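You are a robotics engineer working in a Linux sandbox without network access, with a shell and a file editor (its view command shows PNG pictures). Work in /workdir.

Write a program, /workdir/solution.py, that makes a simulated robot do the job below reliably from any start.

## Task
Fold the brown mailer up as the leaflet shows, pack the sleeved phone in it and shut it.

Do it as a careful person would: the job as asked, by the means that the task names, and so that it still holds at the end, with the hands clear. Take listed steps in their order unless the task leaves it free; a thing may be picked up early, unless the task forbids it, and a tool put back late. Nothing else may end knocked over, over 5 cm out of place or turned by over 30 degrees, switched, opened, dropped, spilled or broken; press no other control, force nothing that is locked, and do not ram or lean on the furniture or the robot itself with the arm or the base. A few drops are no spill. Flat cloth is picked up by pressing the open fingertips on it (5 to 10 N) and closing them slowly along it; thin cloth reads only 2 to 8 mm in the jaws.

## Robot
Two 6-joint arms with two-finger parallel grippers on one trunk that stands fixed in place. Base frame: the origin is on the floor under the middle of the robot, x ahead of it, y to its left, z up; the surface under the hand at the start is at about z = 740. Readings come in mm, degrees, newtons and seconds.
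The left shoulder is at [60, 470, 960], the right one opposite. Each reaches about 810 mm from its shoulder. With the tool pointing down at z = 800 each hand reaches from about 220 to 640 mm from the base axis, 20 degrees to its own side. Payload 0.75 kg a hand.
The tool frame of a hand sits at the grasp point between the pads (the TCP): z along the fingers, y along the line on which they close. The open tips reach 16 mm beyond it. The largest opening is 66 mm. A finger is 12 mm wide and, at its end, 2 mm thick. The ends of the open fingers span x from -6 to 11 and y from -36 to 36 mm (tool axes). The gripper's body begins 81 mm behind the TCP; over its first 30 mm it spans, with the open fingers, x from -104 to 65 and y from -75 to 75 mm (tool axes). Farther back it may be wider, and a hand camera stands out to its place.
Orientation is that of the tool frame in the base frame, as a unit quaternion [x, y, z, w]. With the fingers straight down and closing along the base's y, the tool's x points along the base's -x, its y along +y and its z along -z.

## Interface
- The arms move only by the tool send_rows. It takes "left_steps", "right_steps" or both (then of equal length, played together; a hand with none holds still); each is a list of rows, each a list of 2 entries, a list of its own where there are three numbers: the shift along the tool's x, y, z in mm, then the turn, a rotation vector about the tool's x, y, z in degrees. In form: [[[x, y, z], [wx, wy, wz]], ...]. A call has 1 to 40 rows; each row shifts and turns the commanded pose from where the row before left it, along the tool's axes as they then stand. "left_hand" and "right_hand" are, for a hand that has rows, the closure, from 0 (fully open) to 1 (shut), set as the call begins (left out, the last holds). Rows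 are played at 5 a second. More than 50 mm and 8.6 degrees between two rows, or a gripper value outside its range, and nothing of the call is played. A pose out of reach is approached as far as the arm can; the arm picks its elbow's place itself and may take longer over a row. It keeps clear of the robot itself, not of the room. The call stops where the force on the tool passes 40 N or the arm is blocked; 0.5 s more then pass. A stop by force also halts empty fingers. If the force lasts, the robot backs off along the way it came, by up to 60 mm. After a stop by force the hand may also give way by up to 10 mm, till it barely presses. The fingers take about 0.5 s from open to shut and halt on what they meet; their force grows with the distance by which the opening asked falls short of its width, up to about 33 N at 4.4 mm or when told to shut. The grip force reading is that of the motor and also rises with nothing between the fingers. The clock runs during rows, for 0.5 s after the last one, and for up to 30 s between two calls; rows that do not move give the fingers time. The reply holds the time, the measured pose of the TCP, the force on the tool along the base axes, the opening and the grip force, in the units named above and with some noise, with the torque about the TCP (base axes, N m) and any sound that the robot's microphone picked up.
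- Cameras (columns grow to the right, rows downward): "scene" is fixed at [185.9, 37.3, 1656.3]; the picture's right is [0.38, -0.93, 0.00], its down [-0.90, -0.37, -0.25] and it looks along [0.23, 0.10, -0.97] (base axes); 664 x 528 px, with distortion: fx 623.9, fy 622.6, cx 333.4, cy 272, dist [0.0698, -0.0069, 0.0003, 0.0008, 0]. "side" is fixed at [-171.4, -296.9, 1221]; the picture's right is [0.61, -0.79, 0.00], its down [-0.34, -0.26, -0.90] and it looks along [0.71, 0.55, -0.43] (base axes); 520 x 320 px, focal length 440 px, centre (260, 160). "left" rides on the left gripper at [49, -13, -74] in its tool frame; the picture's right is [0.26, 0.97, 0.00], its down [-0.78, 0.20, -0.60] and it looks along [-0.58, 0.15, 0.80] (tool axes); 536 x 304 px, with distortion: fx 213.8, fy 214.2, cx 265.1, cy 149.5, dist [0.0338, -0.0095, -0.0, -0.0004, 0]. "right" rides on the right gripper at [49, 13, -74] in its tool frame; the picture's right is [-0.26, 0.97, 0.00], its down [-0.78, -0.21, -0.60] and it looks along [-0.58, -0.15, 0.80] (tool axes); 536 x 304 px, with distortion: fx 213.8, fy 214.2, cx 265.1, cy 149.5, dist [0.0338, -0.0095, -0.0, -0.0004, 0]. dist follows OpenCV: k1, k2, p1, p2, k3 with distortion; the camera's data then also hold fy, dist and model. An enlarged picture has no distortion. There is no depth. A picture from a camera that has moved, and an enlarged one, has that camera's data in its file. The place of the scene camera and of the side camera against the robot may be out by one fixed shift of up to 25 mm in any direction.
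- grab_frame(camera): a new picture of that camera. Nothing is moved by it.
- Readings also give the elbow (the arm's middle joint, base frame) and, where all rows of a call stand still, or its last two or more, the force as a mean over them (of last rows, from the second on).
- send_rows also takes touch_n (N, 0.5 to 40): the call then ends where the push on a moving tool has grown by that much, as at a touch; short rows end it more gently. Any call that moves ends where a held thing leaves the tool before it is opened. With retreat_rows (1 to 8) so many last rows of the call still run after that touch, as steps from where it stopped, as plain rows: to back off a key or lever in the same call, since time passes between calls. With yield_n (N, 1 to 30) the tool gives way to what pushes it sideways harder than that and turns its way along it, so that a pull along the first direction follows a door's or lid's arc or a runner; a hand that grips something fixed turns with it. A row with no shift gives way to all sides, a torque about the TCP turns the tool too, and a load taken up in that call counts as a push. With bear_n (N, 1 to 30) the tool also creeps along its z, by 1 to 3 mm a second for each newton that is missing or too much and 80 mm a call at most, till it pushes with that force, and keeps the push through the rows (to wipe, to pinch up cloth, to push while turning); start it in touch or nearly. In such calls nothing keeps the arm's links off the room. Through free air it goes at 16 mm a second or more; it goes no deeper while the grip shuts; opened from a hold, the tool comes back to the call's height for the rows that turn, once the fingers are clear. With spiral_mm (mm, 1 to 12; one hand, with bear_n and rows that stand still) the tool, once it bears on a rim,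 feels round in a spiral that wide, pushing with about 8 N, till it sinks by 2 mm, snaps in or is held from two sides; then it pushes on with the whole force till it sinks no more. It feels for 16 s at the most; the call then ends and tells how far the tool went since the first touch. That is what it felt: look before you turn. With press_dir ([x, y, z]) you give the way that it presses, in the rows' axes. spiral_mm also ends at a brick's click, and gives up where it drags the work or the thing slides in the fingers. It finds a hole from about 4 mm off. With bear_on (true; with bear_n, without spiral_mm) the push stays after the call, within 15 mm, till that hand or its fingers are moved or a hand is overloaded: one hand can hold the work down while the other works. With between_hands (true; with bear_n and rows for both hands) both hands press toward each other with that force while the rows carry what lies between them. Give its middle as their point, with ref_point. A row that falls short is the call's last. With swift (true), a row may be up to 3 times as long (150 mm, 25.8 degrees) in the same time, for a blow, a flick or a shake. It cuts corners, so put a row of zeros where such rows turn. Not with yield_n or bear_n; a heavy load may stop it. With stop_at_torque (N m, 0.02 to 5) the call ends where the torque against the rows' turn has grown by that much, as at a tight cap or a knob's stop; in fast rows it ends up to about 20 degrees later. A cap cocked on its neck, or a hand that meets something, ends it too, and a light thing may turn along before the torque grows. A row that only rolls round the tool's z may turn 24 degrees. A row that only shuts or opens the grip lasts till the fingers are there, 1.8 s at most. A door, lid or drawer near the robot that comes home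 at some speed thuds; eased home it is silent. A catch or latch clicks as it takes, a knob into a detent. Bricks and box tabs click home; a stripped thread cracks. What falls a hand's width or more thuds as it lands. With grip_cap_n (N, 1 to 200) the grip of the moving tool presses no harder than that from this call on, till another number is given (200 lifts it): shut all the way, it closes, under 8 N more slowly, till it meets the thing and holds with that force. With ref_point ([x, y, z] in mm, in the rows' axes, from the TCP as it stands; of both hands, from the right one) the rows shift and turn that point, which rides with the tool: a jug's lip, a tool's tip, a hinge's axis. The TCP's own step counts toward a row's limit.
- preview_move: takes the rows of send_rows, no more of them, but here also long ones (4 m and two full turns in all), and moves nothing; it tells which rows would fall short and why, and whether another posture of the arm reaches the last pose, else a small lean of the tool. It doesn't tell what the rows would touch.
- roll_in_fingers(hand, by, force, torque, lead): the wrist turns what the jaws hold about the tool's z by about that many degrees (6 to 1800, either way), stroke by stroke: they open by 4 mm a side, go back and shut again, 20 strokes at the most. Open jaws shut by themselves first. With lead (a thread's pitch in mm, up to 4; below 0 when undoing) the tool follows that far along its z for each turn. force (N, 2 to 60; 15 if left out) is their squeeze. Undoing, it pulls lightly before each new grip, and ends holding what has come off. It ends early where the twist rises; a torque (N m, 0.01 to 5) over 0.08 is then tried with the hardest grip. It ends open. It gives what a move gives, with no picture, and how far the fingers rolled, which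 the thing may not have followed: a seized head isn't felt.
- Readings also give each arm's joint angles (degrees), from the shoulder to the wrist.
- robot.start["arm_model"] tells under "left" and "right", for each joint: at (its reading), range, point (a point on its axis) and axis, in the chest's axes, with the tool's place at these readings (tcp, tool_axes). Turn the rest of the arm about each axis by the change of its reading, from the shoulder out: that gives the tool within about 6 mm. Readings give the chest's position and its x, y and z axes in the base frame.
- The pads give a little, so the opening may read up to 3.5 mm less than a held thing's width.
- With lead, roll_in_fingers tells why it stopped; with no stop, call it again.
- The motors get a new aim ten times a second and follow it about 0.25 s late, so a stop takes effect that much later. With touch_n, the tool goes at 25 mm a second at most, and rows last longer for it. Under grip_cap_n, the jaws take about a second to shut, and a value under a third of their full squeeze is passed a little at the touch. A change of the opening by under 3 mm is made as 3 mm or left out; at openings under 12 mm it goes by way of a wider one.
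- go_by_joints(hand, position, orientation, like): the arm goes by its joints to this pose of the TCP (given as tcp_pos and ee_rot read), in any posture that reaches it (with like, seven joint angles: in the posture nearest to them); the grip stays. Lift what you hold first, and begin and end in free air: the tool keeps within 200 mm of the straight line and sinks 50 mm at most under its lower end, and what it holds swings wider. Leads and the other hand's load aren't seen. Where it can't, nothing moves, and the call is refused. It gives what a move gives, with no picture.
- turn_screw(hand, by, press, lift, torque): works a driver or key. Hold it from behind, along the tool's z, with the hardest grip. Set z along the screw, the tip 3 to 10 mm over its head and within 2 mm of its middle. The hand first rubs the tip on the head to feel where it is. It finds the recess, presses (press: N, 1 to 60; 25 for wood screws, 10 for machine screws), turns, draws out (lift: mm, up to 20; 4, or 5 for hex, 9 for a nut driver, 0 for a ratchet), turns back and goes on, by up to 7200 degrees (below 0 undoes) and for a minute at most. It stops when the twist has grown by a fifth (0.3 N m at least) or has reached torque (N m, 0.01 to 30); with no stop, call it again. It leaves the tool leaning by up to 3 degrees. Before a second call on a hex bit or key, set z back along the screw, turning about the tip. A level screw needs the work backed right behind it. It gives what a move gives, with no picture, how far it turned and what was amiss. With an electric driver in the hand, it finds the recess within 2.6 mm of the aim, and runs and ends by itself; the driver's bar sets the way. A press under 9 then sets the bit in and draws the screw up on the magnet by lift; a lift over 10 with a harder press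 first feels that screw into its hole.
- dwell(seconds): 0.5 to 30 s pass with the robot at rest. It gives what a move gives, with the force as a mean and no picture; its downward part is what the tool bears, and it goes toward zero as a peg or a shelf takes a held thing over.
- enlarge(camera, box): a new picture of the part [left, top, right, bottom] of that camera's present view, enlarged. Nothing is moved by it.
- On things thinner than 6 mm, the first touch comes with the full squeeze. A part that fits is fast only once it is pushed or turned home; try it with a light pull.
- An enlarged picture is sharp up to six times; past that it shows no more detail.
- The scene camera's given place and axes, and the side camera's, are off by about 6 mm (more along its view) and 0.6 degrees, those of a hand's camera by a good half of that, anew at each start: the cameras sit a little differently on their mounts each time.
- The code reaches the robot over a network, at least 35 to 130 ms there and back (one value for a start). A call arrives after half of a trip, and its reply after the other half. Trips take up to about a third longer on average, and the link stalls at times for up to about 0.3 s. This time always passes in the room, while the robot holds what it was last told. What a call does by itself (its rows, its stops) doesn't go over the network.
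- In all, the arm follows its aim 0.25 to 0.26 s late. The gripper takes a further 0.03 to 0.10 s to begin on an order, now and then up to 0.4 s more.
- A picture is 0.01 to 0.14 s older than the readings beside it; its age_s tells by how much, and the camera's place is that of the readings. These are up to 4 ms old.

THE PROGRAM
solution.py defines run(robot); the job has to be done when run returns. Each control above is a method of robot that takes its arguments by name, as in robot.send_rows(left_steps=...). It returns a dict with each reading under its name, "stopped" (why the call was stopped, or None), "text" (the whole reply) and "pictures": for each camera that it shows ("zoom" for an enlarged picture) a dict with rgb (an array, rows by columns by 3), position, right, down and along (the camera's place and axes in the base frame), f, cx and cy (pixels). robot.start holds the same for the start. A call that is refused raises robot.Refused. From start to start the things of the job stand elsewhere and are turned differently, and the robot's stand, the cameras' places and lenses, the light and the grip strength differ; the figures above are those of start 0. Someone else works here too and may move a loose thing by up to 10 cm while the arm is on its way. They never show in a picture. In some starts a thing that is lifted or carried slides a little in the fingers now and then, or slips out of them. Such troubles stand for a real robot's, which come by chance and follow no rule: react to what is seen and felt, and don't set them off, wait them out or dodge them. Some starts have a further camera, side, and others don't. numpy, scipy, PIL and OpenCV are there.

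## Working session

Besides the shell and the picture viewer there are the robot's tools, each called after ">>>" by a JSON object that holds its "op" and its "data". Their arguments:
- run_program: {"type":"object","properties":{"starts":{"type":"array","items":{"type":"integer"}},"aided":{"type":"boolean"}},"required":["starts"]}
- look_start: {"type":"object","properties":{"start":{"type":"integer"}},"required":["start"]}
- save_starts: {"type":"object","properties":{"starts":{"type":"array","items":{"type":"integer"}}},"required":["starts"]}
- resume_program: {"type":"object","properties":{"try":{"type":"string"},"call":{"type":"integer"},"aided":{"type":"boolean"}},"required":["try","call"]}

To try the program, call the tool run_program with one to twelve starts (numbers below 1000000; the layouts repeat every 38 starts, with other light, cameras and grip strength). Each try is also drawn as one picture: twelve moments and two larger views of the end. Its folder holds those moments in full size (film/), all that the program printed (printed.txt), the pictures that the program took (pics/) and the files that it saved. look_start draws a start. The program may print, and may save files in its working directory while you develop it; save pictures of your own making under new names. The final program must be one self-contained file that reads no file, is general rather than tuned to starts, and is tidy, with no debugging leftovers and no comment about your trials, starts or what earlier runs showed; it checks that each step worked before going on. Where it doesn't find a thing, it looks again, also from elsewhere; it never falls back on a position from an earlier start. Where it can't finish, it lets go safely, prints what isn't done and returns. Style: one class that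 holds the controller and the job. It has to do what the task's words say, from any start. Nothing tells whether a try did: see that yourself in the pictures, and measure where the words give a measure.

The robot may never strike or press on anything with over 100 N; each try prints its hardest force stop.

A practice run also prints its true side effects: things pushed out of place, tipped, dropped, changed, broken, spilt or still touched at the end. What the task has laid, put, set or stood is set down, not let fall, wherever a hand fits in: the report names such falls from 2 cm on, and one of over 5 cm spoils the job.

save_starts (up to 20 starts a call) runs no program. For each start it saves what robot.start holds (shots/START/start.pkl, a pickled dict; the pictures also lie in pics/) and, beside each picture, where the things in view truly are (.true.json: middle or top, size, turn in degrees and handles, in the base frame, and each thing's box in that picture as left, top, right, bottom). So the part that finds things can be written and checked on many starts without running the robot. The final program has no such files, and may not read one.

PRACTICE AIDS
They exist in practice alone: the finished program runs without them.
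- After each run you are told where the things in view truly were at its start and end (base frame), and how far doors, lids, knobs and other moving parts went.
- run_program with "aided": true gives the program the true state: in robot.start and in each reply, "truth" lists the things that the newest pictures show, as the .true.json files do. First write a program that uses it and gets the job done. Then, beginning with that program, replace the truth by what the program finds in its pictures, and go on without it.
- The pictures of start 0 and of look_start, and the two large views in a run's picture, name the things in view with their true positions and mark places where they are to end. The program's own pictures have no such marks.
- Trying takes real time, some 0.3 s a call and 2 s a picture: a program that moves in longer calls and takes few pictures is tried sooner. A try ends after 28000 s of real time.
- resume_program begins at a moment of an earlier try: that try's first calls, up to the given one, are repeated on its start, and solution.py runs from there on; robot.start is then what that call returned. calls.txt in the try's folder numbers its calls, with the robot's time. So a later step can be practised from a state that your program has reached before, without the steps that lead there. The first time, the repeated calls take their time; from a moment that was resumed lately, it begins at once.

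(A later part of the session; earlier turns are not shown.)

>>> {"op": "run_program", "data": {"starts": [67,68,69,70,71,72,73,74,75], "aided": true}}

```text
start 67: the program ran to its end; ended at 2059 s after 1053 calls; force stops 0; side effects: none; picture: runs/097_start67/film.png
truly, at the start (base frame, mm): brown mailer middle [450.0, 69.0, 741.0], turned 2.0 degrees; sleeved phone middle [374.0, -171.0, 756.0], turned -50.0 degrees; brown mailer inside top [449.0, 73.0, 743.0], turned 2.0 degrees; brown mailer back wall middle [448.0, 145.0, 741.0], turned to -0.0 degrees (shut 90.0, open 0.0); brown mailer left back ear middle [335.0, 141.0, 741.0], turned to 0.0 degrees (shut 90.0, open 0.0); brown mailer left lid wing middle [348.0, 220.0, 741.0], turned to 0.0 degrees (shut 90.0, open 0.0); brown mailer lid middle [446.0, 220.0, 741.0], turned to -0.0 degrees (shut 90.0, open 0.0); brown mailer left outer wall middle [334.0, 66.0, 741.0], turned to 0.0 degrees (shut 90.0, open 0.0); blue parts tray middle [374.0, -171.0, 745.0], turned -50.0 degrees; brown mailer left wall top middle [308.0, 65.0, 741.0], turned to 0.0 degrees (shut 90.0, open 0.0); brown mailer left inner wall middle [282.0, 64.0, 741.0], turned to 0.0 degrees (shut 90.0, open 0.0); brown mailer tuck flap middle [444.0, 291.0, 741.0], turned to -0.0 degrees (shut 90.0, open 0.0); brown mailer left front ear middle [339.0, -9.0, 741.0], turned to -0.0 degrees (shut 90.0, open 0.0); brown mailer right lid wing middle [543.0, 225.0, 741.0], turned to 0.0 degrees (shut 90.0, open 0.0); brown mailer right back ear middle [561.0, 147.0, 741.0], turned to 0.0 degrees (shut 90.0, open 0.0); brown mailer front wall middle [452.0, -7.0, 741.0], turned to 0.0 degrees (shut 90.0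, open 0.0)
truly, at the end (base frame, mm): brown mailer middle [383.0, 97.0, 741.0], turned -88.0 degrees; sleeved phone middle [392.0, 99.0, 755.0], turned 0.0 degrees; brown mailer inside top [387.0, 97.0, 743.0], turned -88.0 degrees; brown mailer left wall top middle [379.0, 187.0, 786.0], turned to 93.1 degrees (shut 90.0, open 0.0); brown mailer left front ear middle [348.0, 186.0, 763.0], turned to 89.4 degrees (shut 90.0, open 0.0); brown mailer left outer wall middle [379.0, 191.0, 764.0], turned to 89.4 degrees (shut 90.0, open 0.0); brown mailer left lid wing middle [379.0, 179.0, 768.0], turned to 89.0 degrees (shut 90.0, open 0.0); brown mailer left inner wall middle [380.0, 183.0, 764.0], turned to 85.9 degrees (shut 90.0, open 0.0); brown mailer left back ear middle [410.0, 188.0, 762.0], turned to 89.5 degrees (shut 90.0, open 0.0); blue parts tray middle [376.0, -171.0, 745.0], turned -50.0 degrees; brown mailer front wall middle [329.0, 95.0, 764.0], turned to 89.3 degrees (shut 90.0, open 0.0); brown mailer tuck flap middle [332.0, 95.0, 763.0], turned to 88.1 degrees (shut 90.0, open 0.0); brown mailer lid middle [384.0, 97.0, 784.0], turned to 91.3 degrees (shut 90.0, open 0.0); brown mailer back wall middle [436.0, 99.0, 764.0], turned to 91.2 degrees (shut 90.0, open 0.0); brown mailer right wall top middle [387.0, 7.0, 786.0], turned to 94.7 degrees (shut 90.0, open 0.0); brown mailer right lid wing middle [386.0, 17.0, 768.0], turned to 94.9 degrees (shut 90.0, open 0.0)
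truly, parts that move: brown mailer back wall turns from 90 (shut) to 0 (open) degrees: -0 at the start, -0.1 to 150 on the way, 91.2 at the end; brown mailer left back ear turns from 90 (shut) to 0 (open) degrees: 0 at the start, -35.3 to 153.6 on the way, 89.5 at the end; brown mailer left lid wing turns from 90 (shut) to 0 (open) degrees: 0 at the start, 0 to 162.1 on the way, 89 at the end; brown mailer lid turns from 90 (shut) to 0 (open) degrees: -0 at the start, -5.2 to 91.3 on the way, 91.3 at the end; brown mailer left outer wall turns from 90 (shut) to 0 (open) degrees: 0 at the start, -0.3 to 90.6 on the way, 89.4 at the end; brown mailer left wall top turns from 90 (shut) to 0 (open) degrees: 0 at the start, 0 to 99.4 on the way, 93.1 at the end; brown mailer left inner wall turns from 90 (shut) to 0 (open) degrees: 0 at the start, 0 to 113.8 on the way, 85.9 at the end; brown mailer tuck flap turns from 90 (shut) to 0 (open) degrees: -0 at the start, -0.1 to 120.9 on the way, 88.1 at the end
['STEP lay the blank ready 1', 'STEP latch the left side wall 1'] 1635

start 68: the program ran to its end; ended at 2076 s after 1029 calls; force stops 0; side effects: none; picture: runs/097_start68/film.png
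truly, at the start (base frame, mm): brown mailer middle [432.0, 128.0, 741.0], turned -49.0 degrees; sleeved phone middle [473.0, -127.0, 756.0], turned -89.0 degrees; brown mailer inside top [435.0, 131.0, 743.0], turned -49.0 degrees; brown mailer left wall top middle [340.0, 236.0, 741.0], turned to 0.0 degrees (shut 90.0, open 0.0); brown mailer left outer wall middle [357.0, 216.0, 741.0], turned to 0.0 degrees (shut 90.0, open 0.0); brown mailer left inner wall middle [323.0, 255.0, 741.0], turned to 0.0 degrees (shut 90.0, open 0.0); brown mailer left back ear middle [416.0, 263.0, 741.0], turned to 0.0 degrees (shut 90.0, open 0.0); brown mailer left front ear middle [301.0, 165.0, 741.0], turned to -0.0 degrees (shut 90.0, open 0.0); brown mailer left lid wing middle [485.0, 302.0, 741.0], turned to 0.0 degrees (shut 90.0, open 0.0); brown mailer back wall middle [490.0, 178.0, 741.0], turned to -0.0 degrees (shut 90.0, open 0.0); brown mailer front wall middle [374.0, 79.0, 741.0], turned to 0.0 degrees (shut 90.0, open 0.0); brown mailer lid middle [547.0, 227.0, 741.0], turned to -0.0 degrees (shut 90.0, open 0.0); brown mailer right front ear middle [449.0, -6.0, 741.0], turned to -0.0 degrees (shut 90.0, open 0.0); blue parts tray middle [473.0, -127.0, 745.0], turned -89.0 degrees; brown mailer right outer wall middle [508.0, 40.0, 741.0], turned to 0.0 degrees (shut 90.0, open 0.0); brown mailer tuck flap middle [601.0, 273.0, 741.0], turned to -0.0 degrees (shut 90.0, open 0.0)
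truly, at the end (base frame, mm): brown mailer middle [382.0, 97.0, 741.0], turned -87.0 degrees; sleeved phone middle [388.0, 97.0, 755.0], turned 1.0 degrees; brown mailer inside top [386.0, 98.0, 743.0], turned -87.0 degrees; brown mailer left wall top middle [377.0, 188.0, 787.0], turned to 79.9 degrees (shut 90.0, open 0.0); brown mailer left front ear middle [346.0, 186.0, 763.0], turned to 89.5 degrees (shut 90.0, open 0.0); brown mailer left outer wall middle [377.0, 191.0, 764.0], turned to 89.5 degrees (shut 90.0, open 0.0); brown mailer left lid wing middle [377.0, 180.0, 768.0], turned to 88.8 degrees (shut 90.0, open 0.0); brown mailer left inner wall middle [377.0, 184.0, 766.0], turned to 99.1 degrees (shut 90.0, open 0.0); brown mailer left back ear middle [407.0, 189.0, 762.0], turned to 89.5 degrees (shut 90.0, open 0.0); brown mailer front wall middle [327.0, 95.0, 764.0], turned to 89.3 degrees (shut 90.0, open 0.0); brown mailer tuck flap middle [331.0, 95.0, 763.0], turned to 87.9 degrees (shut 90.0, open 0.0); brown mailer lid middle [382.0, 97.0, 784.0], turned to 91.5 degrees (shut 90.0, open 0.0); brown mailer back wall middle [435.0, 100.0, 764.0], turned to 91.0 degrees (shut 90.0, open 0.0); blue parts tray middle [474.0, -126.0, 745.0], turned -89.0 degrees; brown mailer right wall top middle [386.0, 7.0, 786.0], turned to 94.1 degrees (shut 90.0, open 0.0); brown mailer right lid wing middle [385.0, 17.0, 768.0], turned to 94.2 degrees (shut 90.0, open 0.0)
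truly, parts that move: brown mailer left wall top turns from 90 (shut) to 0 (open) degrees: 0 at the start, -0.5 to 99 on the way, 79.9 at the end; brown mailer left outer wall turns from 90 (shut) to 0 (open) degrees: 0 at the start, -0.3 to 90.7 on the way, 89.5 at the end; brown mailer left inner wall turns from 90 (shut) to 0 (open) degrees: 0 at the start, 0 to 111.7 on the way, 99.1 at the end; brown mailer left back ear turns from 90 (shut) to 0 (open) degrees: 0 at the start, -23.5 to 144.9 on the way, 89.5 at the end; brown mailer left front ear turns from 90 (shut) to 0 (open) degrees: -0 at the start, -31.5 to 148.1 on the way, 89.5 at the end; brown mailer left lid wing turns from 90 (shut) to 0 (open) degrees: 0 at the start, 0 to 161.4 on the way, 88.8 at the end; brown mailer back wall turns from 90 (shut) to 0 (open) degrees: -0 at the start, -0.1 to 146.3 on the way, 91 at the end; brown mailer front wall turns from 90 (shut) to 0 (open) degrees: 0 at the start, 0 to 147.3 on the way, 89.3 at the end
['STEP lay the blank ready 1'] 1521

start 69: the program ran to its end; ended at 1889 s after 986 calls; force stops 0; side effects: none; picture: runs/097_start69/film.png
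truly, at the start (base frame, mm): brown mailer middle [351.0, 90.0, 741.0], turned 14.0 degrees; sleeved phone middle [411.0, -227.0, 756.0], turned -100.0 degrees; brown mailer inside top [350.0, 94.0, 743.0], turned 14.0 degrees; brown mailer back wall middle [332.0, 164.0, 741.0], turned to -0.0 degrees (shut 90.0, open 0.0); brown mailer left back ear middle [223.0, 135.0, 741.0], turned to 0.0 degrees (shut 90.0, open 0.0); brown mailer lid middle [314.0, 237.0, 741.0], turned to -0.0 degrees (shut 90.0, open 0.0); brown mailer left outer wall middle [239.0, 61.0, 741.0], turned to -0.0 degrees (shut 90.0, open 0.0); brown mailer front wall middle [370.0, 16.0, 741.0], turned to 0.0 degrees (shut 90.0, open 0.0); brown mailer right back ear middle [442.0, 191.0, 741.0], turned to 0.0 degrees (shut 90.0, open 0.0); brown mailer right outer wall middle [463.0, 118.0, 741.0], turned to -0.0 degrees (shut 90.0, open 0.0); brown mailer left wall top middle [213.0, 55.0, 741.0], turned to 0.0 degrees (shut 90.0, open 0.0); brown mailer left lid wing middle [218.0, 214.0, 741.0], turned to 0.0 degrees (shut 90.0, open 0.0); brown mailer left front ear middle [260.0, -11.0, 741.0], turned to -0.0 degrees (shut 90.0, open 0.0); brown mailer right lid wing middle [408.0, 263.0, 741.0], turned to 0.0 degrees (shut 90.0, open 0.0); brown mailer left inner wall middle [189.0, 49.0, 741.0], turned to 0.0 degrees (shut 90.0, open 0.0); brown mailer right wall top middle [488.0, 125.0, 741.0], turned to 0.0 degrees (shut 90.0, open 0.0)
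truly, at the end (base frame, mm): brown mailer middle [373.0, 15.0, 741.0], turned -88.0 degrees; sleeved phone middle [382.0, 18.0, 755.0], turned 2.0 degrees; brown mailer inside top [377.0, 15.0, 743.0], turned -88.0 degrees; blue parts tray middle [414.0, -227.0, 745.0], turned -101.0 degrees; brown mailer left wall top middle [369.0, 105.0, 786.0], turned to 91.1 degrees (shut 90.0, open 0.0); brown mailer left front ear middle [338.0, 104.0, 763.0], turned to 89.4 degrees (shut 90.0, open 0.0); brown mailer left outer wall middle [369.0, 108.0, 764.0], turned to 89.4 degrees (shut 90.0, open 0.0); brown mailer left inner wall middle [369.0, 101.0, 764.0], turned to 88.0 degrees (shut 90.0, open 0.0); brown mailer left lid wing middle [369.0, 97.0, 768.0], turned to 91.2 degrees (shut 90.0, open 0.0); brown mailer right wall top middle [377.0, -75.0, 786.0], turned to 93.3 degrees (shut 90.0, open 0.0); brown mailer right front ear middle [345.0, -76.0, 763.0], turned to 89.4 degrees (shut 90.0, open 0.0); brown mailer left back ear middle [400.0, 106.0, 762.0], turned to 89.5 degrees (shut 90.0, open 0.0); brown mailer right outer wall middle [377.0, -79.0, 764.0], turned to 89.4 degrees (shut 90.0, open 0.0); brown mailer right inner wall middle [376.0, -71.0, 764.0], turned to 85.8 degrees (shut 90.0, open 0.0); brown mailer right lid wing middle [376.0, -67.0, 768.0], turned to 89.3 degrees (shut 90.0, open 0.0); brown mailer right back ear middle [407.0, -74.0, 762.0], turned to 89.5 degrees (shut 90.0, open 0.0)
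truly, parts that move: brown mailer back wall turns from 90 (shut) to 0 (open) degrees: -0 at the start, -0.1 to 145.9 on the way, 91.2 at the end; brown mailer left back ear turns from 90 (shut) to 0 (open) degrees: 0 at the start, -22.5 to 146.9 on the way, 89.5 at the end; brown mailer lid turns from 90 (shut) to 0 (open) degrees: -0 at the start, -4.9 to 91.4 on the way, 91.4 at the end; brown mailer left outer wall turns from 90 (shut) to 0 (open) degrees: -0 at the start, -0.3 to 90.6 on the way, 89.4 at the end; brown mailer front wall turns from 90 (shut) to 0 (open) degrees: 0 at the start, -0.2 to 150.1 on the way, 89.2 at the end; brown mailer right back ear turns from 90 (shut) to 0 (open) degrees: 0 at the start, -22.5 to 145.9 on the way, 89.5 at the end; brown mailer right outer wall turns from 90 (shut) to 0 (open) degrees: -0 at the start, -0.3 to 90.6 on the way, 89.4 at the end; brown mailer left wall top turns from 90 (shut) to 0 (open) degrees: 0 at the start, -0.4 to 99.1 on the way, 91.1 at the end
[] 1504

start 70: the program ran to its end; ended at 2046 s after 1030 calls; force stops 0; side effects: none; picture: runs/097_start70/film.png
truly, at the start (base frame, mm): brown mailer middle [352.0, 42.0, 741.0], turned -25.0 degrees; sleeved phone middle [390.0, -207.0, 756.0], turned 97.0 degrees; brown mailer inside top [354.0, 46.0, 743.0], turned -25.0 degrees; brown mailer lid middle [416.0, 180.0, 741.0], turned to -0.0 degrees (shut 90.0, open 0.0); brown mailer left lid wing middle [328.0, 223.0, 741.0], turned to 0.0 degrees (shut 90.0, open 0.0); brown mailer back wall middle [385.0, 112.0, 741.0], turned to -0.0 degrees (shut 90.0, open 0.0); brown mailer left back ear middle [282.0, 158.0, 741.0], turned to 0.0 degrees (shut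 90.0, open 0.0); brown mailer tuck flap middle [447.0, 244.0, 741.0], turned to -0.0 degrees (shut 90.0, open 0.0); brown mailer right lid wing middle [506.0, 140.0, 741.0], turned to 0.0 degrees (shut 90.0, open 0.0); brown mailer left outer wall middle [247.0, 91.0, 741.0], turned to 0.0 degrees (shut 90.0, open 0.0); brown mailer right back ear middle [487.0, 63.0, 741.0], turned to 0.0 degrees (shut 90.0, open 0.0); brown mailer left wall top middle [224.0, 102.0, 741.0], turned to 0.0 degrees (shut 90.0, open 0.0); blue parts tray middle [390.0, -207.0, 745.0], turned 97.0 degrees; brown mailer left inner wall middle [201.0, 113.0, 741.0], turned to 0.0 degrees (shut 90.0, open 0.0); brown mailer right outer wall middle [458.0, -6.0, 741.0], turned to 0.0 degrees (shut 90.0, open 0.0); brown mailer front wall middle [320.0, -27.0, 741.0], turned to 0.0 degrees (shut 90.0, open 0.0)
truly, at the end (base frame, mm): brown mailer middle [368.0, 27.0, 741.0], turned -87.0 degrees; sleeved phone middle [375.0, 31.0, 755.0], turned -179.0 degrees; brown mailer inside top [372.0, 27.0, 743.0], turned -87.0 degrees; blue parts tray middle [391.0, -206.0, 745.0], turned 97.0 degrees; brown mailer left wall top middle [364.0, 117.0, 786.0], turned to 93.4 degrees (shut 90.0, open 0.0); brown mailer left front ear middle [333.0, 115.0, 763.0], turned to 89.4 degrees (shut 90.0, open 0.0); brown mailer left outer wall middle [364.0, 120.0, 764.0], turned to 89.4 degrees (shut 90.0, open 0.0); brown mailer left inner wall middle [364.0, 113.0, 764.0], turned to 85.7 degrees (shut 90.0, open 0.0); brown mailer left lid wing middle [364.0, 109.0, 768.0], turned to 90.6 degrees (shut 90.0, open 0.0); brown mailer left back ear middle [394.0, 118.0, 762.0], turned to 89.5 degrees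 (shut 90.0, open 0.0); brown mailer right wall top middle [373.0, -63.0, 786.0], turned to 94.1 degrees (shut 90.0, open 0.0); brown mailer right front ear middle [342.0, -65.0, 763.0], turned to 89.4 degrees (shut 90.0, open 0.0); brown mailer right outer wall middle [373.0, -66.0, 764.0], turned to 89.4 degrees (shut 90.0, open 0.0); brown mailer right inner wall middle [373.0, -59.0, 764.0], turned to 85.0 degrees (shut 90.0, open 0.0); brown mailer right lid wing middle [372.0, -54.0, 768.0], turned to 92.9 degrees (shut 90.0, open 0.0); brown mailer right back ear middle [403.0, -62.0, 762.0], turned to 89.5 degrees (shut 90.0, open 0.0)
truly, parts that move: brown mailer lid turns from 90 (shut) to 0 (open) degrees: -0 at the start, -4.1 to 91.5 on the way, 91.5 at the end; brown mailer left lid wing turns from 90 (shut) to 0 (open) degrees: 0 at the start, 0 to 162 on the way, 90.6 at the end; brown mailer back wall turns from 90 (shut) to 0 (open) degrees: -0 at the start, -0.1 to 147.2 on the way, 91 at the end; brown mailer left back ear turns from 90 (shut) to 0 (open) degrees: 0 at the start, -26.3 to 147.9 on the way, 89.5 at the end; brown mailer tuck flap turns from 90 (shut) to 0 (open) degrees: -0 at the start, -0.1 to 108.5 on the way, 87.9 at the end; brown mailer right lid wing turns from 90 (shut) to 0 (open) degrees: 0 at the start, 0 to 163.6 on the way, 92.9 at the end; brown mailer left outer wall turns from 90 (shut) to 0 (open) degrees: 0 at the start, -0.3 to 90.6 on the way, 89.4 at the end; brown mailer right back ear turns from 90 (shut) to 0 (open) degrees: 0 at the start, -26.3 to 145.1 on the way, 89.5 at the end
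['STEP lay the blank ready 1', 'STEP lay the blank ready 2'] 1590

start 71: the program ran to its end; ended at 1110 s after 610 calls; force stops 0; side effects: rb tray was pushed out of place; picture: runs/097_start71/film.png
truly, at the start (base frame, mm): brown mailer middle [281.0, 197.0, 741.0], turned -108.0 degrees; sleeved phone middle [332.0, -110.0, 756.0], turned 85.0 degrees; brown mailer inside top [285.0, 196.0, 743.0], turned -108.0 degrees; blue parts tray middle [332.0, -110.0, 745.0], turned 85.0 degrees; brown mailer right lid wing middle [397.0, 56.0, 741.0], turned to 0.0 degrees (shut 90.0, open 0.0); brown mailer right back ear middle [317.0, 66.0, 741.0], turned to 0.0 degrees (shut 90.0, open 0.0); brown mailer left inner wall middle [334.0, 356.0, 741.0], turned to 0.0 degrees (shut 90.0, open 0.0); brown mailer right inner wall middle [229.0, 38.0, 741.0], turned to 0.0 degrees (shut 90.0, open 0.0); brown mailer left wall top middle [326.0, 332.0, 741.0], turned to 0.0 degrees (shut 90.0, open 0.0); brown mailer right wall top middle [237.0, 62.0, 741.0], turned to 0.0 degrees (shut 90.0, open 0.0); brown mailer left back ear middle [388.0, 281.0, 741.0], turned to 0.0 degrees (shut 90.0, open 0.0); brown mailer right outer wall middle [245.0, 87.0, 741.0], turned to 0.0 degrees (shut 90.0, open 0.0); brown mailer left outer wall middle [318.0, 307.0, 741.0], turned to 0.0 degrees (shut 90.0, open 0.0); brown mailer left lid wing middle [458.0, 242.0, 741.0], turned to 0.0 degrees (shut 90.0, open 0.0); brown mailer lid middle [425.0, 150.0, 741.0], turned to -0.0 degrees (shut 90.0, open 0.0); brown mailer left front ear middle [245.0, 328.0, 741.0], turned to -0.0 degrees (shut 90.0, open 0.0)
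truly, at the end (base frame, mm): brown mailer middle [358.0, 26.0, 741.0], turned -97.0 degrees; sleeved phone middle [368.0, -293.0, 756.0], turned 85.0 degrees; brown mailer inside top [362.0, 25.0, 743.0], turned -97.0 degrees; blue parts tray middle [368.0, -294.0, 745.0], turned 85.0 degrees; brown mailer left front ear middle [296.0, 135.0, 762.0], turned to -59.9 degrees (shut 90.0, open 0.0); brown mailer left inner wall middle [378.0, 192.0, 742.0], turned to -0.0 degrees (shut 90.0, open 0.0); brown mailer right inner wall middle [338.0, -140.0, 742.0], turned to 0.1 degrees (shut 90.0, open 0.0); brown mailer left wall top middle [375.0, 166.0, 742.0], turned to 0.4 degrees (shut 90.0, open 0.0); brown mailer left outer wall middle [372.0, 141.0, 742.0], turned to 0.1 degrees (shut 90.0, open 0.0); brown mailer left lid wing middle [443.0, 114.0, 839.0], turned to 0.2 degrees (shut 90.0, open 0.0); brown mailer right wall top middle [341.0, -115.0, 742.0], turned to 0.4 degrees (shut 90.0, open 0.0); brown mailer right lid wing middle [419.0, -80.0, 839.0], turned to 0.3 degrees (shut 90.0, open 0.0); brown mailer left back ear middle [404.0, 111.0, 767.0], turned to 88.2 degrees (shut 90.0, open 0.0); brown mailer right front ear middle [316.0, -62.0, 763.0], turned to 84.9 degrees (shut 90.0, open 0.0); brown mailer right outer wall middle [344.0, -89.0, 741.0], turned to -0.0 degrees (shut 90.0, open 0.0); brown mailer right back ear middle [382.0, -71.0, 767.0], turned to 81.6 degrees (shut 90.0, open 0.0)
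truly, parts that move: brown mailer right lid wing turns from 90 (shut) to 0 (open) degrees: 0 at the start, 0 to 0.4 on the way, 0.3 at the end; brown mailer right back ear turns from 90 (shut) to 0 (open) degrees: 0 at the start, -21.1 to 147.6 on the way, 81.6 at the end; brown mailer left inner wall turns from 90 (shut) to 0 (open) degrees: 0 at the start, 0 to 0 on the way, -0 at the end; brown mailer right inner wall turns from 90 (shut) to 0 (open) degrees: 0 at the start, 0 to 0.1 on the way, 0.1 at the end; brown mailer left wall top turns from 90 (shut) to 0 (open) degrees: 0 at the start, 0 to 0.4 on the way, 0.4 at the end; brown mailer right wall top turns from 90 (shut) to 0 (open) degrees: 0 at the start, 0 to 0.5 on the way, 0.4 at the end; brown mailer left back ear turns from 90 (shut) to 0 (open) degrees: 0 at the start, -21.1 to 148.4 on the way, 88.2 at the end; brown mailer right outer wall turns from 90 (shut) to 0 (open) degrees: 0 at the start, -0.1 to 0.8 on the way, -0 at the end
['STEP lay the blank ready 1', 'STEP lay the blank ready 2', 'STEP fold the left front ear 1', 'STEP fold the left front ear 2', 'STEP fold the left front ear 3', 'STEP fold the left front ear 4', 'STEP fold the left front ear 5', 'NOT DONE could not fold the left front ear'] 818

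start 72: the program ran to its end; ended at 1950 s after 984 calls; force stops 0; side effects: none; picture: runs/097_start72/film.png
truly, at the start (base frame, mm): brown mailer middle [385.0, 18.0, 741.0], turned 48.0 degrees; sleeved phone middle [400.0, -260.0, 756.0], turned -108.0 degrees; brown mailer inside top [382.0, 20.0, 743.0], turned 48.0 degrees; blue parts tray middle [400.0, -260.0, 745.0], turned -108.0 degrees; brown mailer left front ear middle [366.0, -117.0, 741.0], turned to -0.0 degrees (shut 90.0, open 0.0); brown mailer left inner wall middle [274.0, -107.0, 741.0], turned to 0.0 degrees (shut 90.0, open 0.0); brown mailer left wall top middle [291.0, -88.0, 741.0], turned to 0.0 degrees (shut 90.0, open 0.0); brown mailer left outer wall middle [308.0, -69.0, 741.0], turned to 0.0 degrees (shut 90.0, open 0.0); brown mailer front wall middle [442.0, -33.0, 741.0], turned to 0.0 degrees (shut 90.0, open 0.0); brown mailer left back ear middle [254.0, -17.0, 741.0], turned to 0.0 degrees (shut 90.0, open 0.0); brown mailer back wall middle [328.0, 69.0, 741.0], turned to -0.0 degrees (shut 90.0, open 0.0); brown mailer lid middle [272.0, 118.0, 741.0], turned to -0.0 degrees (shut 90.0, open 0.0); brown mailer left lid wing middle [205.0, 46.0, 741.0], turned to 0.0 degrees (shut 90.0, open 0.0); brown mailer tuck flap middle [219.0, 166.0, 741.0], turned to -0.0 degrees (shut 90.0, open 0.0); brown mailer right front ear middle [516.0, 52.0, 741.0], turned to -0.0 degrees (shut 90.0, open 0.0); brown mailer right lid wing middle [335.0, 193.0, 741.0], turned to 0.0 degrees (shut 90.0, open 0.0)
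truly, at the end (base frame, mm): brown mailer middle [376.0, -6.0, 741.0], turned -87.0 degrees; sleeved phone middle [386.0, -7.0, 755.0], turned 4.0 degrees; brown mailer inside top [380.0, -6.0, 743.0], turned -87.0 degrees; blue parts tray middle [405.0, -260.0, 745.0], turned -108.0 degrees; brown mailer right wall top middle [381.0, -96.0, 786.0], turned to 93.4 degrees (shut 90.0, open 0.0); brown mailer right front ear middle [350.0, -98.0, 763.0], turned to 89.4 degrees (shut 90.0, open 0.0); brown mailer left wall top middle [371.0, 84.0, 786.0], turned to 93.7 degrees (shut 90.0, open 0.0); brown mailer right outer wall middle [381.0, -100.0, 764.0], turned to 89.4 degrees (shut 90.0, open 0.0); brown mailer left front ear middle [340.0, 82.0, 763.0], turned to 89.4 degrees (shut 90.0, open 0.0); brown mailer right inner wall middle [381.0, -92.0, 764.0], turned to 85.7 degrees (shut 90.0, open 0.0); brown mailer right lid wing middle [380.0, -88.0, 768.0], turned to 91.7 degrees (shut 90.0, open 0.0); brown mailer left outer wall middle [371.0, 87.0, 764.0], turned to 89.4 degrees (shut 90.0, open 0.0); brown mailer left inner wall middle [372.0, 80.0, 764.0], turned to 85.4 degrees (shut 90.0, open 0.0); brown mailer left lid wing middle [371.0, 75.0, 768.0], turned to 92.0 degrees (shut 90.0, open 0.0); brown mailer right back ear middle [411.0, -95.0, 762.0], turned to 89.5 degrees (shut 90.0, open 0.0); brown mailer left back ear middle [402.0, 85.0, 762.0], turned to 89.5 degrees (shut 90.0, open 0.0)
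truly, parts that move: brown mailer left front ear turns from 90 (shut) to 0 (open) degrees: -0 at the start, -26.1 to 153.1 on the way, 89.4 at the end; brown mailer left inner wall turns from 90 (shut) to 0 (open) degrees: 0 at the start, 0 to 110 on the way, 85.4 at the end; brown mailer left wall top turns from 90 (shut) to 0 (open) degrees: 0 at the start, 0 to 99.1 on the way, 93.7 at the end; brown mailer left outer wall turns from 90 (shut) to 0 (open) degrees: 0 at the start, -0.3 to 90.6 on the way, 89.4 at the end; brown mailer front wall turns from 90 (shut) to 0 (open) degrees: 0 at the start, 0 to 145.4 on the way, 89.1 at the end; brown mailer left back ear turns from 90 (shut) to 0 (open) degrees: 0 at the start, -25.9 to 146 on the way, 89.5 at the end; brown mailer back wall turns from 90 (shut) to 0 (open) degrees: -0 at the start, -0.2 to 147.1 on the way, 91.4 at the end; brown mailer lid turns from 90 (shut) to 0 (open) degrees: -0 at the start, -3.2 to 91.1 on the way, 91.1 at the end
['STEP lay the blank ready 1'] 1452

start 73: the program ran to its end; ended at 2313 s after 1227 calls; force stops 0; side effects: none; picture: runs/097_start73/film.png
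truly, at the start (base frame, mm): brown mailer middle [371.0, 166.0, 741.0], turned -74.0 degrees; sleeved phone middle [424.0, -122.0, 756.0], turned 87.0 degrees; brown mailer inside top [375.0, 167.0, 743.0], turned -74.0 degrees; brown mailer left back ear middle [411.0, 296.0, 741.0], turned to 0.0 degrees (shut 90.0, open 0.0); brown mailer left outer wall middle [338.0, 278.0, 741.0], turned to 0.0 degrees (shut 90.0, open 0.0); brown mailer left wall top middle [331.0, 302.0, 741.0], turned to 0.0 degrees (shut 90.0, open 0.0); brown mailer back wall middle [445.0, 188.0, 741.0], turned to -0.0 degrees (shut 90.0, open 0.0); brown mailer left inner wall middle [324.0, 327.0, 741.0], turned to 0.0 degrees (shut 90.0, open 0.0); brown mailer left lid wing middle [491.0, 303.0, 741.0], turned to 0.0 degrees (shut 90.0, open 0.0); brown mailer left front ear middle [267.0, 254.0, 741.0], turned to -0.0 degrees (shut 90.0, open 0.0); brown mailer right front ear middle [330.0, 37.0, 741.0], turned to -0.0 degrees (shut 90.0, open 0.0); brown mailer right inner wall middle [418.0, 6.0, 741.0], turned to 0.0 degrees (shut 90.0, open 0.0); brown mailer lid middle [516.0, 209.0, 741.0], turned to -0.0 degrees (shut 90.0, open 0.0); blue parts tray middle [424.0, -122.0, 745.0], turned 87.0 degrees; brown mailer right wall top middle [411.0, 30.0, 741.0], turned to 0.0 degrees (shut 90.0, open 0.0); brown mailer front wall middle [298.0, 145.0, 741.0], turned to 0.0 degrees (shut 90.0, open 0.0)
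truly, at the end (base frame, mm): brown mailer middle [363.0, 107.0, 741.0], turned -88.0 degrees; sleeved phone middle [374.0, 107.0, 755.0], turned -179.0 degrees; brown mailer inside top [367.0, 108.0, 743.0], turned -88.0 degrees; brown mailer left wall top middle [360.0, 198.0, 787.0], turned to 80.4 degrees (shut 90.0, open 0.0); brown mailer left front ear middle [329.0, 197.0, 763.0], turned to 89.5 degrees (shut 90.0, open 0.0); brown mailer left outer wall middle [360.0, 201.0, 764.0], turned to 89.4 degrees (shut 90.0, open 0.0); brown mailer left lid wing middle [359.0, 189.0, 768.0], turned to 90.9 degrees (shut 90.0, open 0.0); brown mailer left inner wall middle [360.0, 194.0, 766.0], turned to 98.6 degrees (shut 90.0, open 0.0); brown mailer left back ear middle [390.0, 198.0, 762.0], turned to 89.5 degrees (shut 90.0, open 0.0); brown mailer front wall middle [308.0, 106.0, 764.0], turned to 89.2 degrees (shut 90.0, open 0.0); brown mailer tuck flap middle [311.0, 106.0, 763.0], turned to 88.0 degrees (shut 90.0, open 0.0); brown mailer lid middle [363.0, 107.0, 784.0], turned to 91.4 degrees (shut 90.0, open 0.0); brown mailer back wall middle [416.0, 109.0, 764.0], turned to 91.1 degrees (shut 90.0, open 0.0); blue parts tray middle [426.0, -120.0, 745.0], turned 86.0 degrees; brown mailer right wall top middle [365.0, 17.0, 786.0], turned to 93.6 degrees (shut 90.0, open 0.0); brown mailer right lid wing middle [364.0, 27.0, 768.0], turned to 95.6 degrees (shut 90.0, open 0.0)
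truly, parts that move: brown mailer left back ear turns from 90 (shut) to 0 (open) degrees: 0 at the start, -26.2 to 148.3 on the way, 89.5 at the end; brown mailer left outer wall turns from 90 (shut) to 0 (open) degrees: 0 at the start, -0.2 to 90.6 on the way, 89.4 at the end; brown mailer left wall top turns from 90 (shut) to 0 (open) degrees: 0 at the start, -0.4 to 99.1 on the way, 80.4 at the end; brown mailer back wall turns from 90 (shut) to 0 (open) degrees: -0 at the start, -0.1 to 147.2 on the way, 91.1 at the end; brown mailer left inner wall turns from 90 (shut) to 0 (open) degrees: 0 at the start, 0 to 110.4 on the way, 98.6 at the end; brown mailer left lid wing turns from 90 (shut) to 0 (open) degrees: 0 at the start, 0 to 160.3 on the way, 90.9 at the end; brown mailer left front ear turns from 90 (shut) to 0 (open) degrees: -0 at the start, -30.1 to 154.6 on the way, 89.5 at the end; brown mailer right front ear turns from 90 (shut) to 0 (open) degrees: -0 at the start, -30.1 to 153.2 on the way, 89.4 at the end
['STEP lay the blank ready 1', 'STEP lower the lid 1', 'STEP move the mailer 1', 'STEP move the mailer 2', 'STEP move the mailer 3', 'STEP move the mailer 4', 'STEP move the mailer 5', 'STEP lower the lid 2', 'STEP move the mailer 1', 'STEP move the mailer 2', 'STEP move the mailer 3', 'STEP move the mailer 4', 'STEP move the mailer 5', 'STEP lower the lid 3', 'STEP move the mailer 1', 'STEP move the mailer 2', 'STEP move the mailer 3'] 1782

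start 74: the program ran to its end; ended at 2037 s after 1042 calls; force stops 0; side effects: none; picture: runs/097_start74/film.png
truly, at the start (base frame, mm): brown mailer middle [328.0, 244.0, 741.0], turned 37.0 degrees; sleeved phone middle [376.0, -67.0, 756.0], turned -67.0 degrees; brown mailer inside top [325.0, 247.0, 743.0], turned 37.0 degrees; brown mailer left front ear middle [284.0, 115.0, 741.0], turned to -0.0 degrees (shut 90.0, open 0.0); blue parts tray middle [376.0, -67.0, 745.0], turned -67.0 degrees; brown mailer left inner wall middle [195.0, 142.0, 741.0], turned to 0.0 degrees (shut 90.0, open 0.0); brown mailer left wall top middle [215.0, 157.0, 741.0], turned to 0.0 degrees (shut 90.0, open 0.0); brown mailer right lid wing middle [312.0, 425.0, 741.0], turned to 0.0 degrees (shut 90.0, open 0.0); brown mailer left outer wall middle [236.0, 173.0, 741.0], turned to -0.0 degrees (shut 90.0, open 0.0); brown mailer right back ear middle [372.0, 372.0, 741.0], turned to 0.0 degrees (shut 90.0, open 0.0); brown mailer front wall middle [374.0, 183.0, 741.0], turned to 0.0 degrees (shut 90.0, open 0.0); brown mailer lid middle [236.0, 364.0, 741.0], turned to -0.0 degrees (shut 90.0, open 0.0); brown mailer tuck flap middle [193.0, 421.0, 741.0], turned to -0.0 degrees (shut 90.0, open 0.0); brown mailer right wall top middle [440.0, 330.0, 741.0], turned to 0.0 degrees (shut 90.0, open 0.0); brown mailer right inner wall middle [461.0, 346.0, 741.0], turned to 0.0 degrees (shut 90.0, open 0.0); brown mailer right outer wall middle [420.0, 314.0, 741.0], turned to -0.0 degrees (shut 90.0, open 0.0)
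truly, at the end (base frame, mm): brown mailer middle [385.0, 184.0, 741.0], turned -90.0 degrees; sleeved phone middle [393.0, 184.0, 755.0], turned -1.0 degrees; brown mailer inside top [389.0, 184.0, 743.0], turned -90.0 degrees; brown mailer left wall top middle [385.0, 274.0, 786.0], turned to 94.3 degrees (shut 90.0, open 0.0); brown mailer left front ear middle [354.0, 274.0, 763.0], turned to 89.4 degrees (shut 90.0, open 0.0); brown mailer left outer wall middle [385.0, 277.0, 764.0], turned to 89.4 degrees (shut 90.0, open 0.0); brown mailer left inner wall middle [385.0, 270.0, 764.0], turned to 84.8 degrees (shut 90.0, open 0.0); brown mailer front wall middle [330.0, 184.0, 764.0], turned to 89.4 degrees (shut 90.0, open 0.0); brown mailer tuck flap middle [333.0, 184.0, 763.0], turned to 87.9 degrees (shut 90.0, open 0.0); brown mailer lid middle [385.0, 184.0, 784.0], turned to 91.5 degrees (shut 90.0, open 0.0); brown mailer left back ear middle [415.0, 274.0, 762.0], turned to 89.5 degrees (shut 90.0, open 0.0); brown mailer back wall middle [438.0, 184.0, 764.0], turned to 91.0 degrees (shut 90.0, open 0.0); brown mailer right wall top middle [384.0, 94.0, 786.0], turned to 93.1 degrees (shut 90.0, open 0.0); brown mailer right front ear middle [353.0, 94.0, 763.0], turned to 89.4 degrees (shut 90.0, open 0.0); brown mailer right lid wing middle [384.0, 103.0, 768.0], turned to 93.2 degrees (shut 90.0, open 0.0); brown mailer right inner wall middle [384.0, 97.0, 764.0], turned to 85.9 degrees (shut 90.0, open 0.0)
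truly, parts that move: brown mailer left front ear turns from 90 (shut) to 0 (open) degrees: -0 at the start, -61.8 to 149 on the way, 89.4 at the end; brown mailer left inner wall turns from 90 (shut) to 0 (open) degrees: 0 at the start, 0 to 108.9 on the way, 84.8 at the end; brown mailer left wall top turns from 90 (shut) to 0 (open) degrees: 0 at the start, 0 to 99 on the way, 94.3 at the end; brown mailer right lid wing turns from 90 (shut) to 0 (open) degrees: 0 at the start, 0 to 166.9 on the way, 93.2 at the end; brown mailer left outer wall turns from 90 (shut) to 0 (open) degrees: -0 at the start, -0.3 to 90.6 on the way, 89.4 at the end; brown mailer right back ear turns from 90 (shut) to 0 (open) degrees: 0 at the start, -20.4 to 151.2 on the way, 89.5 at the end; brown mailer front wall turns from 90 (shut) to 0 (open) degrees: 0 at the start, -0.3 to 155.4 on the way, 89.4 at the end; brown mailer lid turns from 90 (shut) to 0 (open) degrees: -0 at the start, -4.6 to 91.5 on the way, 91.5 at the end
['STEP lay the blank ready 1', 'STEP lay the blank ready 2'] 1611

start 75: the program ran to its end; ended at 2005 s after 1037 calls; force stops 0; side effects: none; picture: runs/097_start75/film.png
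truly, at the start (base frame, mm): brown mailer middle [362.0, 266.0, 741.0], turned -83.0 degrees; sleeved phone middle [325.0, -47.0, 756.0], turned -78.0 degrees; brown mailer inside top [366.0, 267.0, 743.0], turned -83.0 degrees; blue parts tray middle [325.0, -47.0, 745.0], turned -78.0 degrees; brown mailer right front ear middle [302.0, 144.0, 741.0], turned to -0.0 degrees (shut 90.0, open 0.0); brown mailer right inner wall middle [384.0, 101.0, 741.0], turned to 0.0 degrees (shut 90.0, open 0.0); brown mailer right wall top middle [380.0, 126.0, 741.0], turned to 0.0 degrees (shut 90.0, open 0.0); brown mailer right outer wall middle [377.0, 151.0, 741.0], turned to 0.0 degrees (shut 90.0, open 0.0); brown mailer left inner wall middle [340.0, 432.0, 741.0], turned to 0.0 degrees (shut 90.0, open 0.0); brown mailer left wall top middle [343.0, 407.0, 741.0], turned to 0.0 degrees (shut 90.0, open 0.0); brown mailer right back ear middle [451.0, 164.0, 741.0], turned to 0.0 degrees (shut 90.0, open 0.0); brown mailer left outer wall middle [347.0, 381.0, 741.0], turned to 0.0 degrees (shut 90.0, open 0.0); brown mailer front wall middle [286.0, 256.0, 741.0], turned to 0.0 degrees (shut 90.0, open 0.0); brown mailer left front ear middle [272.0, 369.0, 741.0], turned to -0.0 degrees (shut 90.0, open 0.0); brown mailer left back ear middle [422.0, 388.0, 741.0], turned to 0.0 degrees (shut 90.0, open 0.0); brown mailer left lid wing middle [501.0, 383.0, 741.0], turned to 0.0 degrees (shut 90.0, open 0.0)
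truly, at the end (base frame, mm): brown mailer middle [382.0, 192.0, 741.0], turned -90.0 degrees; sleeved phone middle [389.0, 191.0, 755.0], turned 0.0 degrees; brown mailer inside top [386.0, 192.0, 743.0], turned -90.0 degrees; brown mailer left wall top middle [381.0, 283.0, 787.0], turned to 81.4 degrees (shut 90.0, open 0.0); brown mailer left front ear middle [350.0, 282.0, 763.0], turned to 89.4 degrees (shut 90.0, open 0.0); brown mailer left lid wing middle [381.0, 274.0, 768.0], turned to 92.8 degrees (shut 90.0, open 0.0); brown mailer left inner wall middle [381.0, 279.0, 765.0], turned to 97.6 degrees (shut 90.0, open 0.0); brown mailer left outer wall middle [381.0, 286.0, 764.0], turned to 89.4 degrees (shut 90.0, open 0.0); brown mailer front wall middle [328.0, 192.0, 764.0], turned to 89.3 degrees (shut 90.0, open 0.0); brown mailer tuck flap middle [331.0, 192.0, 763.0], turned to 87.9 degrees (shut 90.0, open 0.0); brown mailer lid middle [383.0, 192.0, 784.0], turned to 91.5 degrees (shut 90.0, open 0.0); brown mailer left back ear middle [412.0, 283.0, 762.0], turned to 89.5 degrees (shut 90.0, open 0.0); brown mailer back wall middle [436.0, 193.0, 764.0], turned to 91.0 degrees (shut 90.0, open 0.0); brown mailer right wall top middle [383.0, 102.0, 786.0], turned to 94.6 degrees (shut 90.0, open 0.0); brown mailer right front ear middle [352.0, 102.0, 763.0], turned to 89.4 degrees (shut 90.0, open 0.0); brown mailer right lid wing middle [382.0, 110.0, 768.0], turned to 88.8 degrees (shut 90.0, open 0.0)
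truly, parts that move: brown mailer right front ear turns from 90 (shut) to 0 (open) degrees: -0 at the start, -28.4 to 145.9 on the way, 89.4 at the end; brown mailer right inner wall turns from 90 (shut) to 0 (open) degrees: 0 at the start, -0.2 to 109.4 on the way, 84.5 at the end; brown mailer right wall top turns from 90 (shut) to 0 (open) degrees: 0 at the start, -1.1 to 98.3 on the way, 94.6 at the end; brown mailer right outer wall turns from 90 (shut) to 0 (open) degrees: 0 at the start, -0.3 to 90.6 on the way, 89.4 at the end; brown mailer left inner wall turns from 90 (shut) to 0 (open) degrees: 0 at the start, 0 to 109.8 on the way, 97.6 at the end; brown mailer left wall top turns from 90 (shut) to 0 (open) degrees: 0 at the start, -0.5 to 98.3 on the way, 81.4 at the end; brown mailer right back ear turns from 90 (shut) to 0 (open) degrees: 0 at the start, -27.4 to 143.7 on the way, 89.5 at the end; brown mailer left outer wall turns from 90 (shut) to 0 (open) degrees: 0 at the start, -0.2 to 90.6 on the way, 89.4 at the end
['STEP lay the blank ready 1', 'STEP lay the blank ready 2'] 1468
```

```bash
cd /workdir; sed -n '/STEP raise the front wall/,$p' runs/097_start71/out.txt | cut -c1-150; sed -n '/STEP fold the left front ear 0/,/STEP fold the left front ear 2/p' runs/097_start71/trace.txt | cut -c1-170
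```

```text
STEP raise the front wall 0
LOOK3 0.97 [313.  10.] -1.6 e[ 0.4 -0.8] -0.2 front 90/89 Lfe -20/-20 Rfe -21/-20
STEP lift the back wall 0
LOOK4 0.91 [313.  11.] -1.8 e[ 0.8 -2. ] 0.1 back 45/45 tuck 17/17
STEP raise the back wall 0
STEP move the mailer 0
LOOK5 0.89 [282.  69.] -89.7 e[1.  1.7] -0.1 front 87/88 Lfe -20/-60
LOOK6 0.95 [277.  69.] -88.0 e[1.7 1. ] 0.0 back 87/86 Lfe -21/-60 Lbe -8/-8 Rbe -8
DUMP raise_walls 381
STEP fold the right back ear 0
STEP move the mailer 0
LOOK7 0.90 [341.  17.] -89.7 e[1.  0.8] -0.0 Lfe -21/-60
LOOK8 0.89 [343.  14.] -89.5 e[0.7 0.9] 0.1 back 81 Lfe -22/-60 Rbe 82/82
STEP fold the right front ear 0
LOOK9 0.90 [344.  13.] -89.4 e[0.9 0.6] 0.2 front 82 Lfe -22/-60 Rfe 86/85
STEP fold the left back ear 0
LOOK10 0.89 [346.  15.] -89.9 e[0.9 1. ] 0.1 Lfe -22/-60 Lbe 88/88
STEP fold the left front ear 0
STOP stopped in row 5 (left hand): the force on the tool changed by as much
fold the left front ear: stopped in row 5 (left hand): the force on the tool changed by as much as was asked; the commanded pose now lies on the row's
LOOK11 0.96 [345.  16.] -90.5 e[1. 1.] 0.1 Lfe -59/-59
fold the left front ear: once more
STEP fold the left front ear 1
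STOP stopped in row 3 (left hand): the force on the tool changed by as much
fold the left front ear: stopped in row 3 (left hand): the force on the tool changed by as much as was asked; the commanded pose now lies on the row's
LOOK12 0.96 [345.  19.] -91.8 e[1.1 0.9] 0.1 front 88 Lfe -59/-60
fold the left front ear: once more
STEP fold the left front ear 2
STOP stopped in row 4 (left hand): the force on the tool changed by as much
fold the left front ear: stopped in row 4 (left hand): the force on the tool changed by as much as was asked; the commanded pose now lies on the row's
LOOK13 0.96 [346.  21.] -93.7 e[0.8 0.8] -0.1 Lfe -60/-60
fold the left front ear: once more
STEP fold the left front ear 3
STOP stopped in row 4 (left hand): the force on the tool changed by as much
fold the left front ear: stopped in row 4 (left hand): the force on the tool changed by as much as was asked; the commanded pose now lies on the row's
LOOK14 0.95 [348.  23.] -93.8 e[0.6 0.6] 0.2 Lfe -60/-60
fold the left front ear: once more
STEP fold the left front ear 4
STOP stopped in row 4 (left hand): the force on the tool changed by as much
fold the left front ear: stopped in row 4 (left hand): the force on the tool changed by as much as was asked; the commanded pose now lies on the row's
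LOOK15 0.95 [350.  25.] -95.1 e[0.6 0.8] 0.2 Lfe -60/-60
fold the left front ear: once more
STEP fold the left front ear 5
STOP stopped in row 4 (left hand): the force on the tool changed by as much
fold the left front ear: stopped in row 4 (left hand): the force on the tool changed by as much as was asked; the commanded pose now lies on the row's
LOOK16 0.94 [352.  27.] -97.2 e[0.7 0.8] -0.1 Lfe -60/-60
NOT DONE could not fold the left front ear
DUMP fail 610
488 STEP fold the left front ear 0
508 STEP fold the left front ear 1
528 STEP fold the left front ear 2
```

```bash
cd /workdir; sed -n '/STEP bend the tuck/,$p' runs/097_start73/out.txt | cut -c1-150 | head -48; sed -n '/STEP lower the lid 0/,/STEP move the mailer 1/p' runs/097_start73/trace.txt | cut -c1-170
```

```text
STEP bend the tuck flap 0
STEP move the mailer 0
LOOK25 0.98 [370. -11.] -89.9 e[0.5 0.5] 0.2 Ltop 90/80 Linner 90/99 Rwing 88/96
LOOK26 0.98 [373.  -9.] -89.2 e[0.6 0.3] 0.4 lid 1 tuck 49 Ltop 90/80 Linner 90/99 Rwing 87/96
STEP lower the lid 0
LOOK27 0.96 [258.   2.] -99.1 e[1.1 0.2] -0.0 lid 5 Ltop 90/80 Linner 90/99 Rwing 86/96
lower the lid: once more
STEP lower the lid 1
STEP move the mailer 0
SHORT ["left hand out of reach, approached as far as the arm can: row 1 (row 1: the arm would meet the robot's body; short by 8.0 mm and 0.0 degrees)"
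move the mailer: left hand out of reach, approached as far as the arm can
LOOK28 0.94 [258.   2.] -99.1 e[1.3 0.3] 0.4 Ltop 90/80 Linner 90/99 Rwing 86/96
move the mailer: once more
STEP move the mailer 1
SHORT ["left hand out of reach, approached as far as the arm can: row 1 (row 1: the arm would meet the robot's body; short by 5.0 mm and 0.0 degrees)"
move the mailer: left hand out of reach, approached as far as the arm can
LOOK29 0.94 [259.   1.] -99.2 e[1.3 0.6] 0.3 Ltop 90/80 Linner 90/99 Rwing 85/96
move the mailer: once more
STEP move the mailer 2
SHORT ["left hand out of reach, approached as far as the arm can: row 1 (row 1: the arm would meet the robot's body; short by 7.0 mm and 0.0 degrees)"
move the mailer: left hand out of reach, approached as far as the arm can
LOOK30 0.93 [259.   1.] -99.2 e[1.7 0.5] 0.3 Ltop 90/80 Linner 90/99 Rwing 85/96
move the mailer: once more
STEP move the mailer 3
SHORT ["left hand out of reach, approached as far as the arm can: row 1 (row 1: the arm would meet the robot's body; short by 5.0 mm and 0.0 degrees)"
move the mailer: left hand out of reach, approached as far as the arm can
LOOK31 0.94 [259.   1.] -99.2 e[0.9 0.6] 0.3 Ltop 90/80 Linner 90/99 Rwing 85/96
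move the mailer: once more
STEP move the mailer 4
SHORT ["left hand out of reach, approached as far as the arm can: row 1 (row 1: the arm would meet the robot's body; short by 5.0 mm and 0.0 degrees)"
move the mailer: left hand out of reach, approached as far as the arm can
LOOK32 0.93 [260.  -0.] -99.4 e[1.2 0.2] 0.1 Ltop 90/80 Linner 90/99 Rwing 86/96
move the mailer: once more
STEP move the mailer 5
SHORT ["left hand out of reach, approached as far as the arm can: row 1 (row 1: the arm would meet the robot's body; short by 5.0 mm and 0.0 degrees)"
move the mailer: left hand out of reach, approached as far as the arm can
LOOK33 0.93 [260.  -1.] -99.5 e[1.2 0.6] 0.2 Ltop 90/80 Linner 90/99 Rwing 86/96
lower the lid: could not move the mailer
LOOK34 0.94 [260.  -1.] -99.5 e[1.2 0.7] 0.2 lid 5 Ltop 90/80 Linner 90/99 Rwing 86/96
lower the lid: once more
STEP lower the lid 2
STEP move the mailer 0
SHORT ["left hand out of reach, approached as far as the arm can: row 2 (row 2: the arm would meet the robot's body; short by 9.0 mm and 0.0 degrees)"
move the mailer: left hand out of reach, approached as far as the arm can
LOOK35 0.93 [262.  -4.] -100.0 e[1.2 0.6] 0.0 Ltop 90/80 Linner 90/99 Rwing 86/96
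move the mailer: once more
STEP move the mailer 1
SHORT ["left hand out of reach, approached as far as the arm can: row 2 (row 2: the arm would meet the robot's body; short by 10.0 mm and 0.0 degrees)
909 STEP lower the lid 0
918 bend pt [  4.3  10.8 139.3] err [  4.3  -3.6 -11.8] w 18.1 g 0.0 F [-8.3  9.4  0.5] oF [-0.8 -0.8  0.2] {}
919 bend pt [  0.2  -8.5 140.2] err [ 3.2 -0.4 -6. ] w 18.5 g 0.1 F [-7.8  7.6  2.2] oF [-0.3 -0.7  0. ] {}
920 bend pt [ -1.4 -25.4 129. ] err [ 1.8  1.  -1.1] w 18.1 g 0.0 F [-7.   6.7  2.2] oF [ 0.2 -0.5  0.1] {}
921 bend pt [  0.4 -41.1 104.1] err [ 2.6  0.4 -4.4] w 18.1 g 0.1 F [-7.9  5.5 -0.8] oF [ 0.2 -0.1 -0.1] {}
922 bend pt [  0.1 -52.7  87.5] err [ 2.6 -1.  -2.2] w 18.5 g 0.0 F [-0.9  3.2  4.1] oF [-0.1 -0.8  0.1] {}
923 held pt [  0.6 -54.4  84.3] err [ 3.1 -2.8 -5.3] w 18.5 g 0.0 F [0.3 1.  3. ] oF [ 0.1 -0.7 -0.4] {}
934 STEP lower the lid 1
934 STEP move the mailer 0
945 STEP move the mailer 1
```

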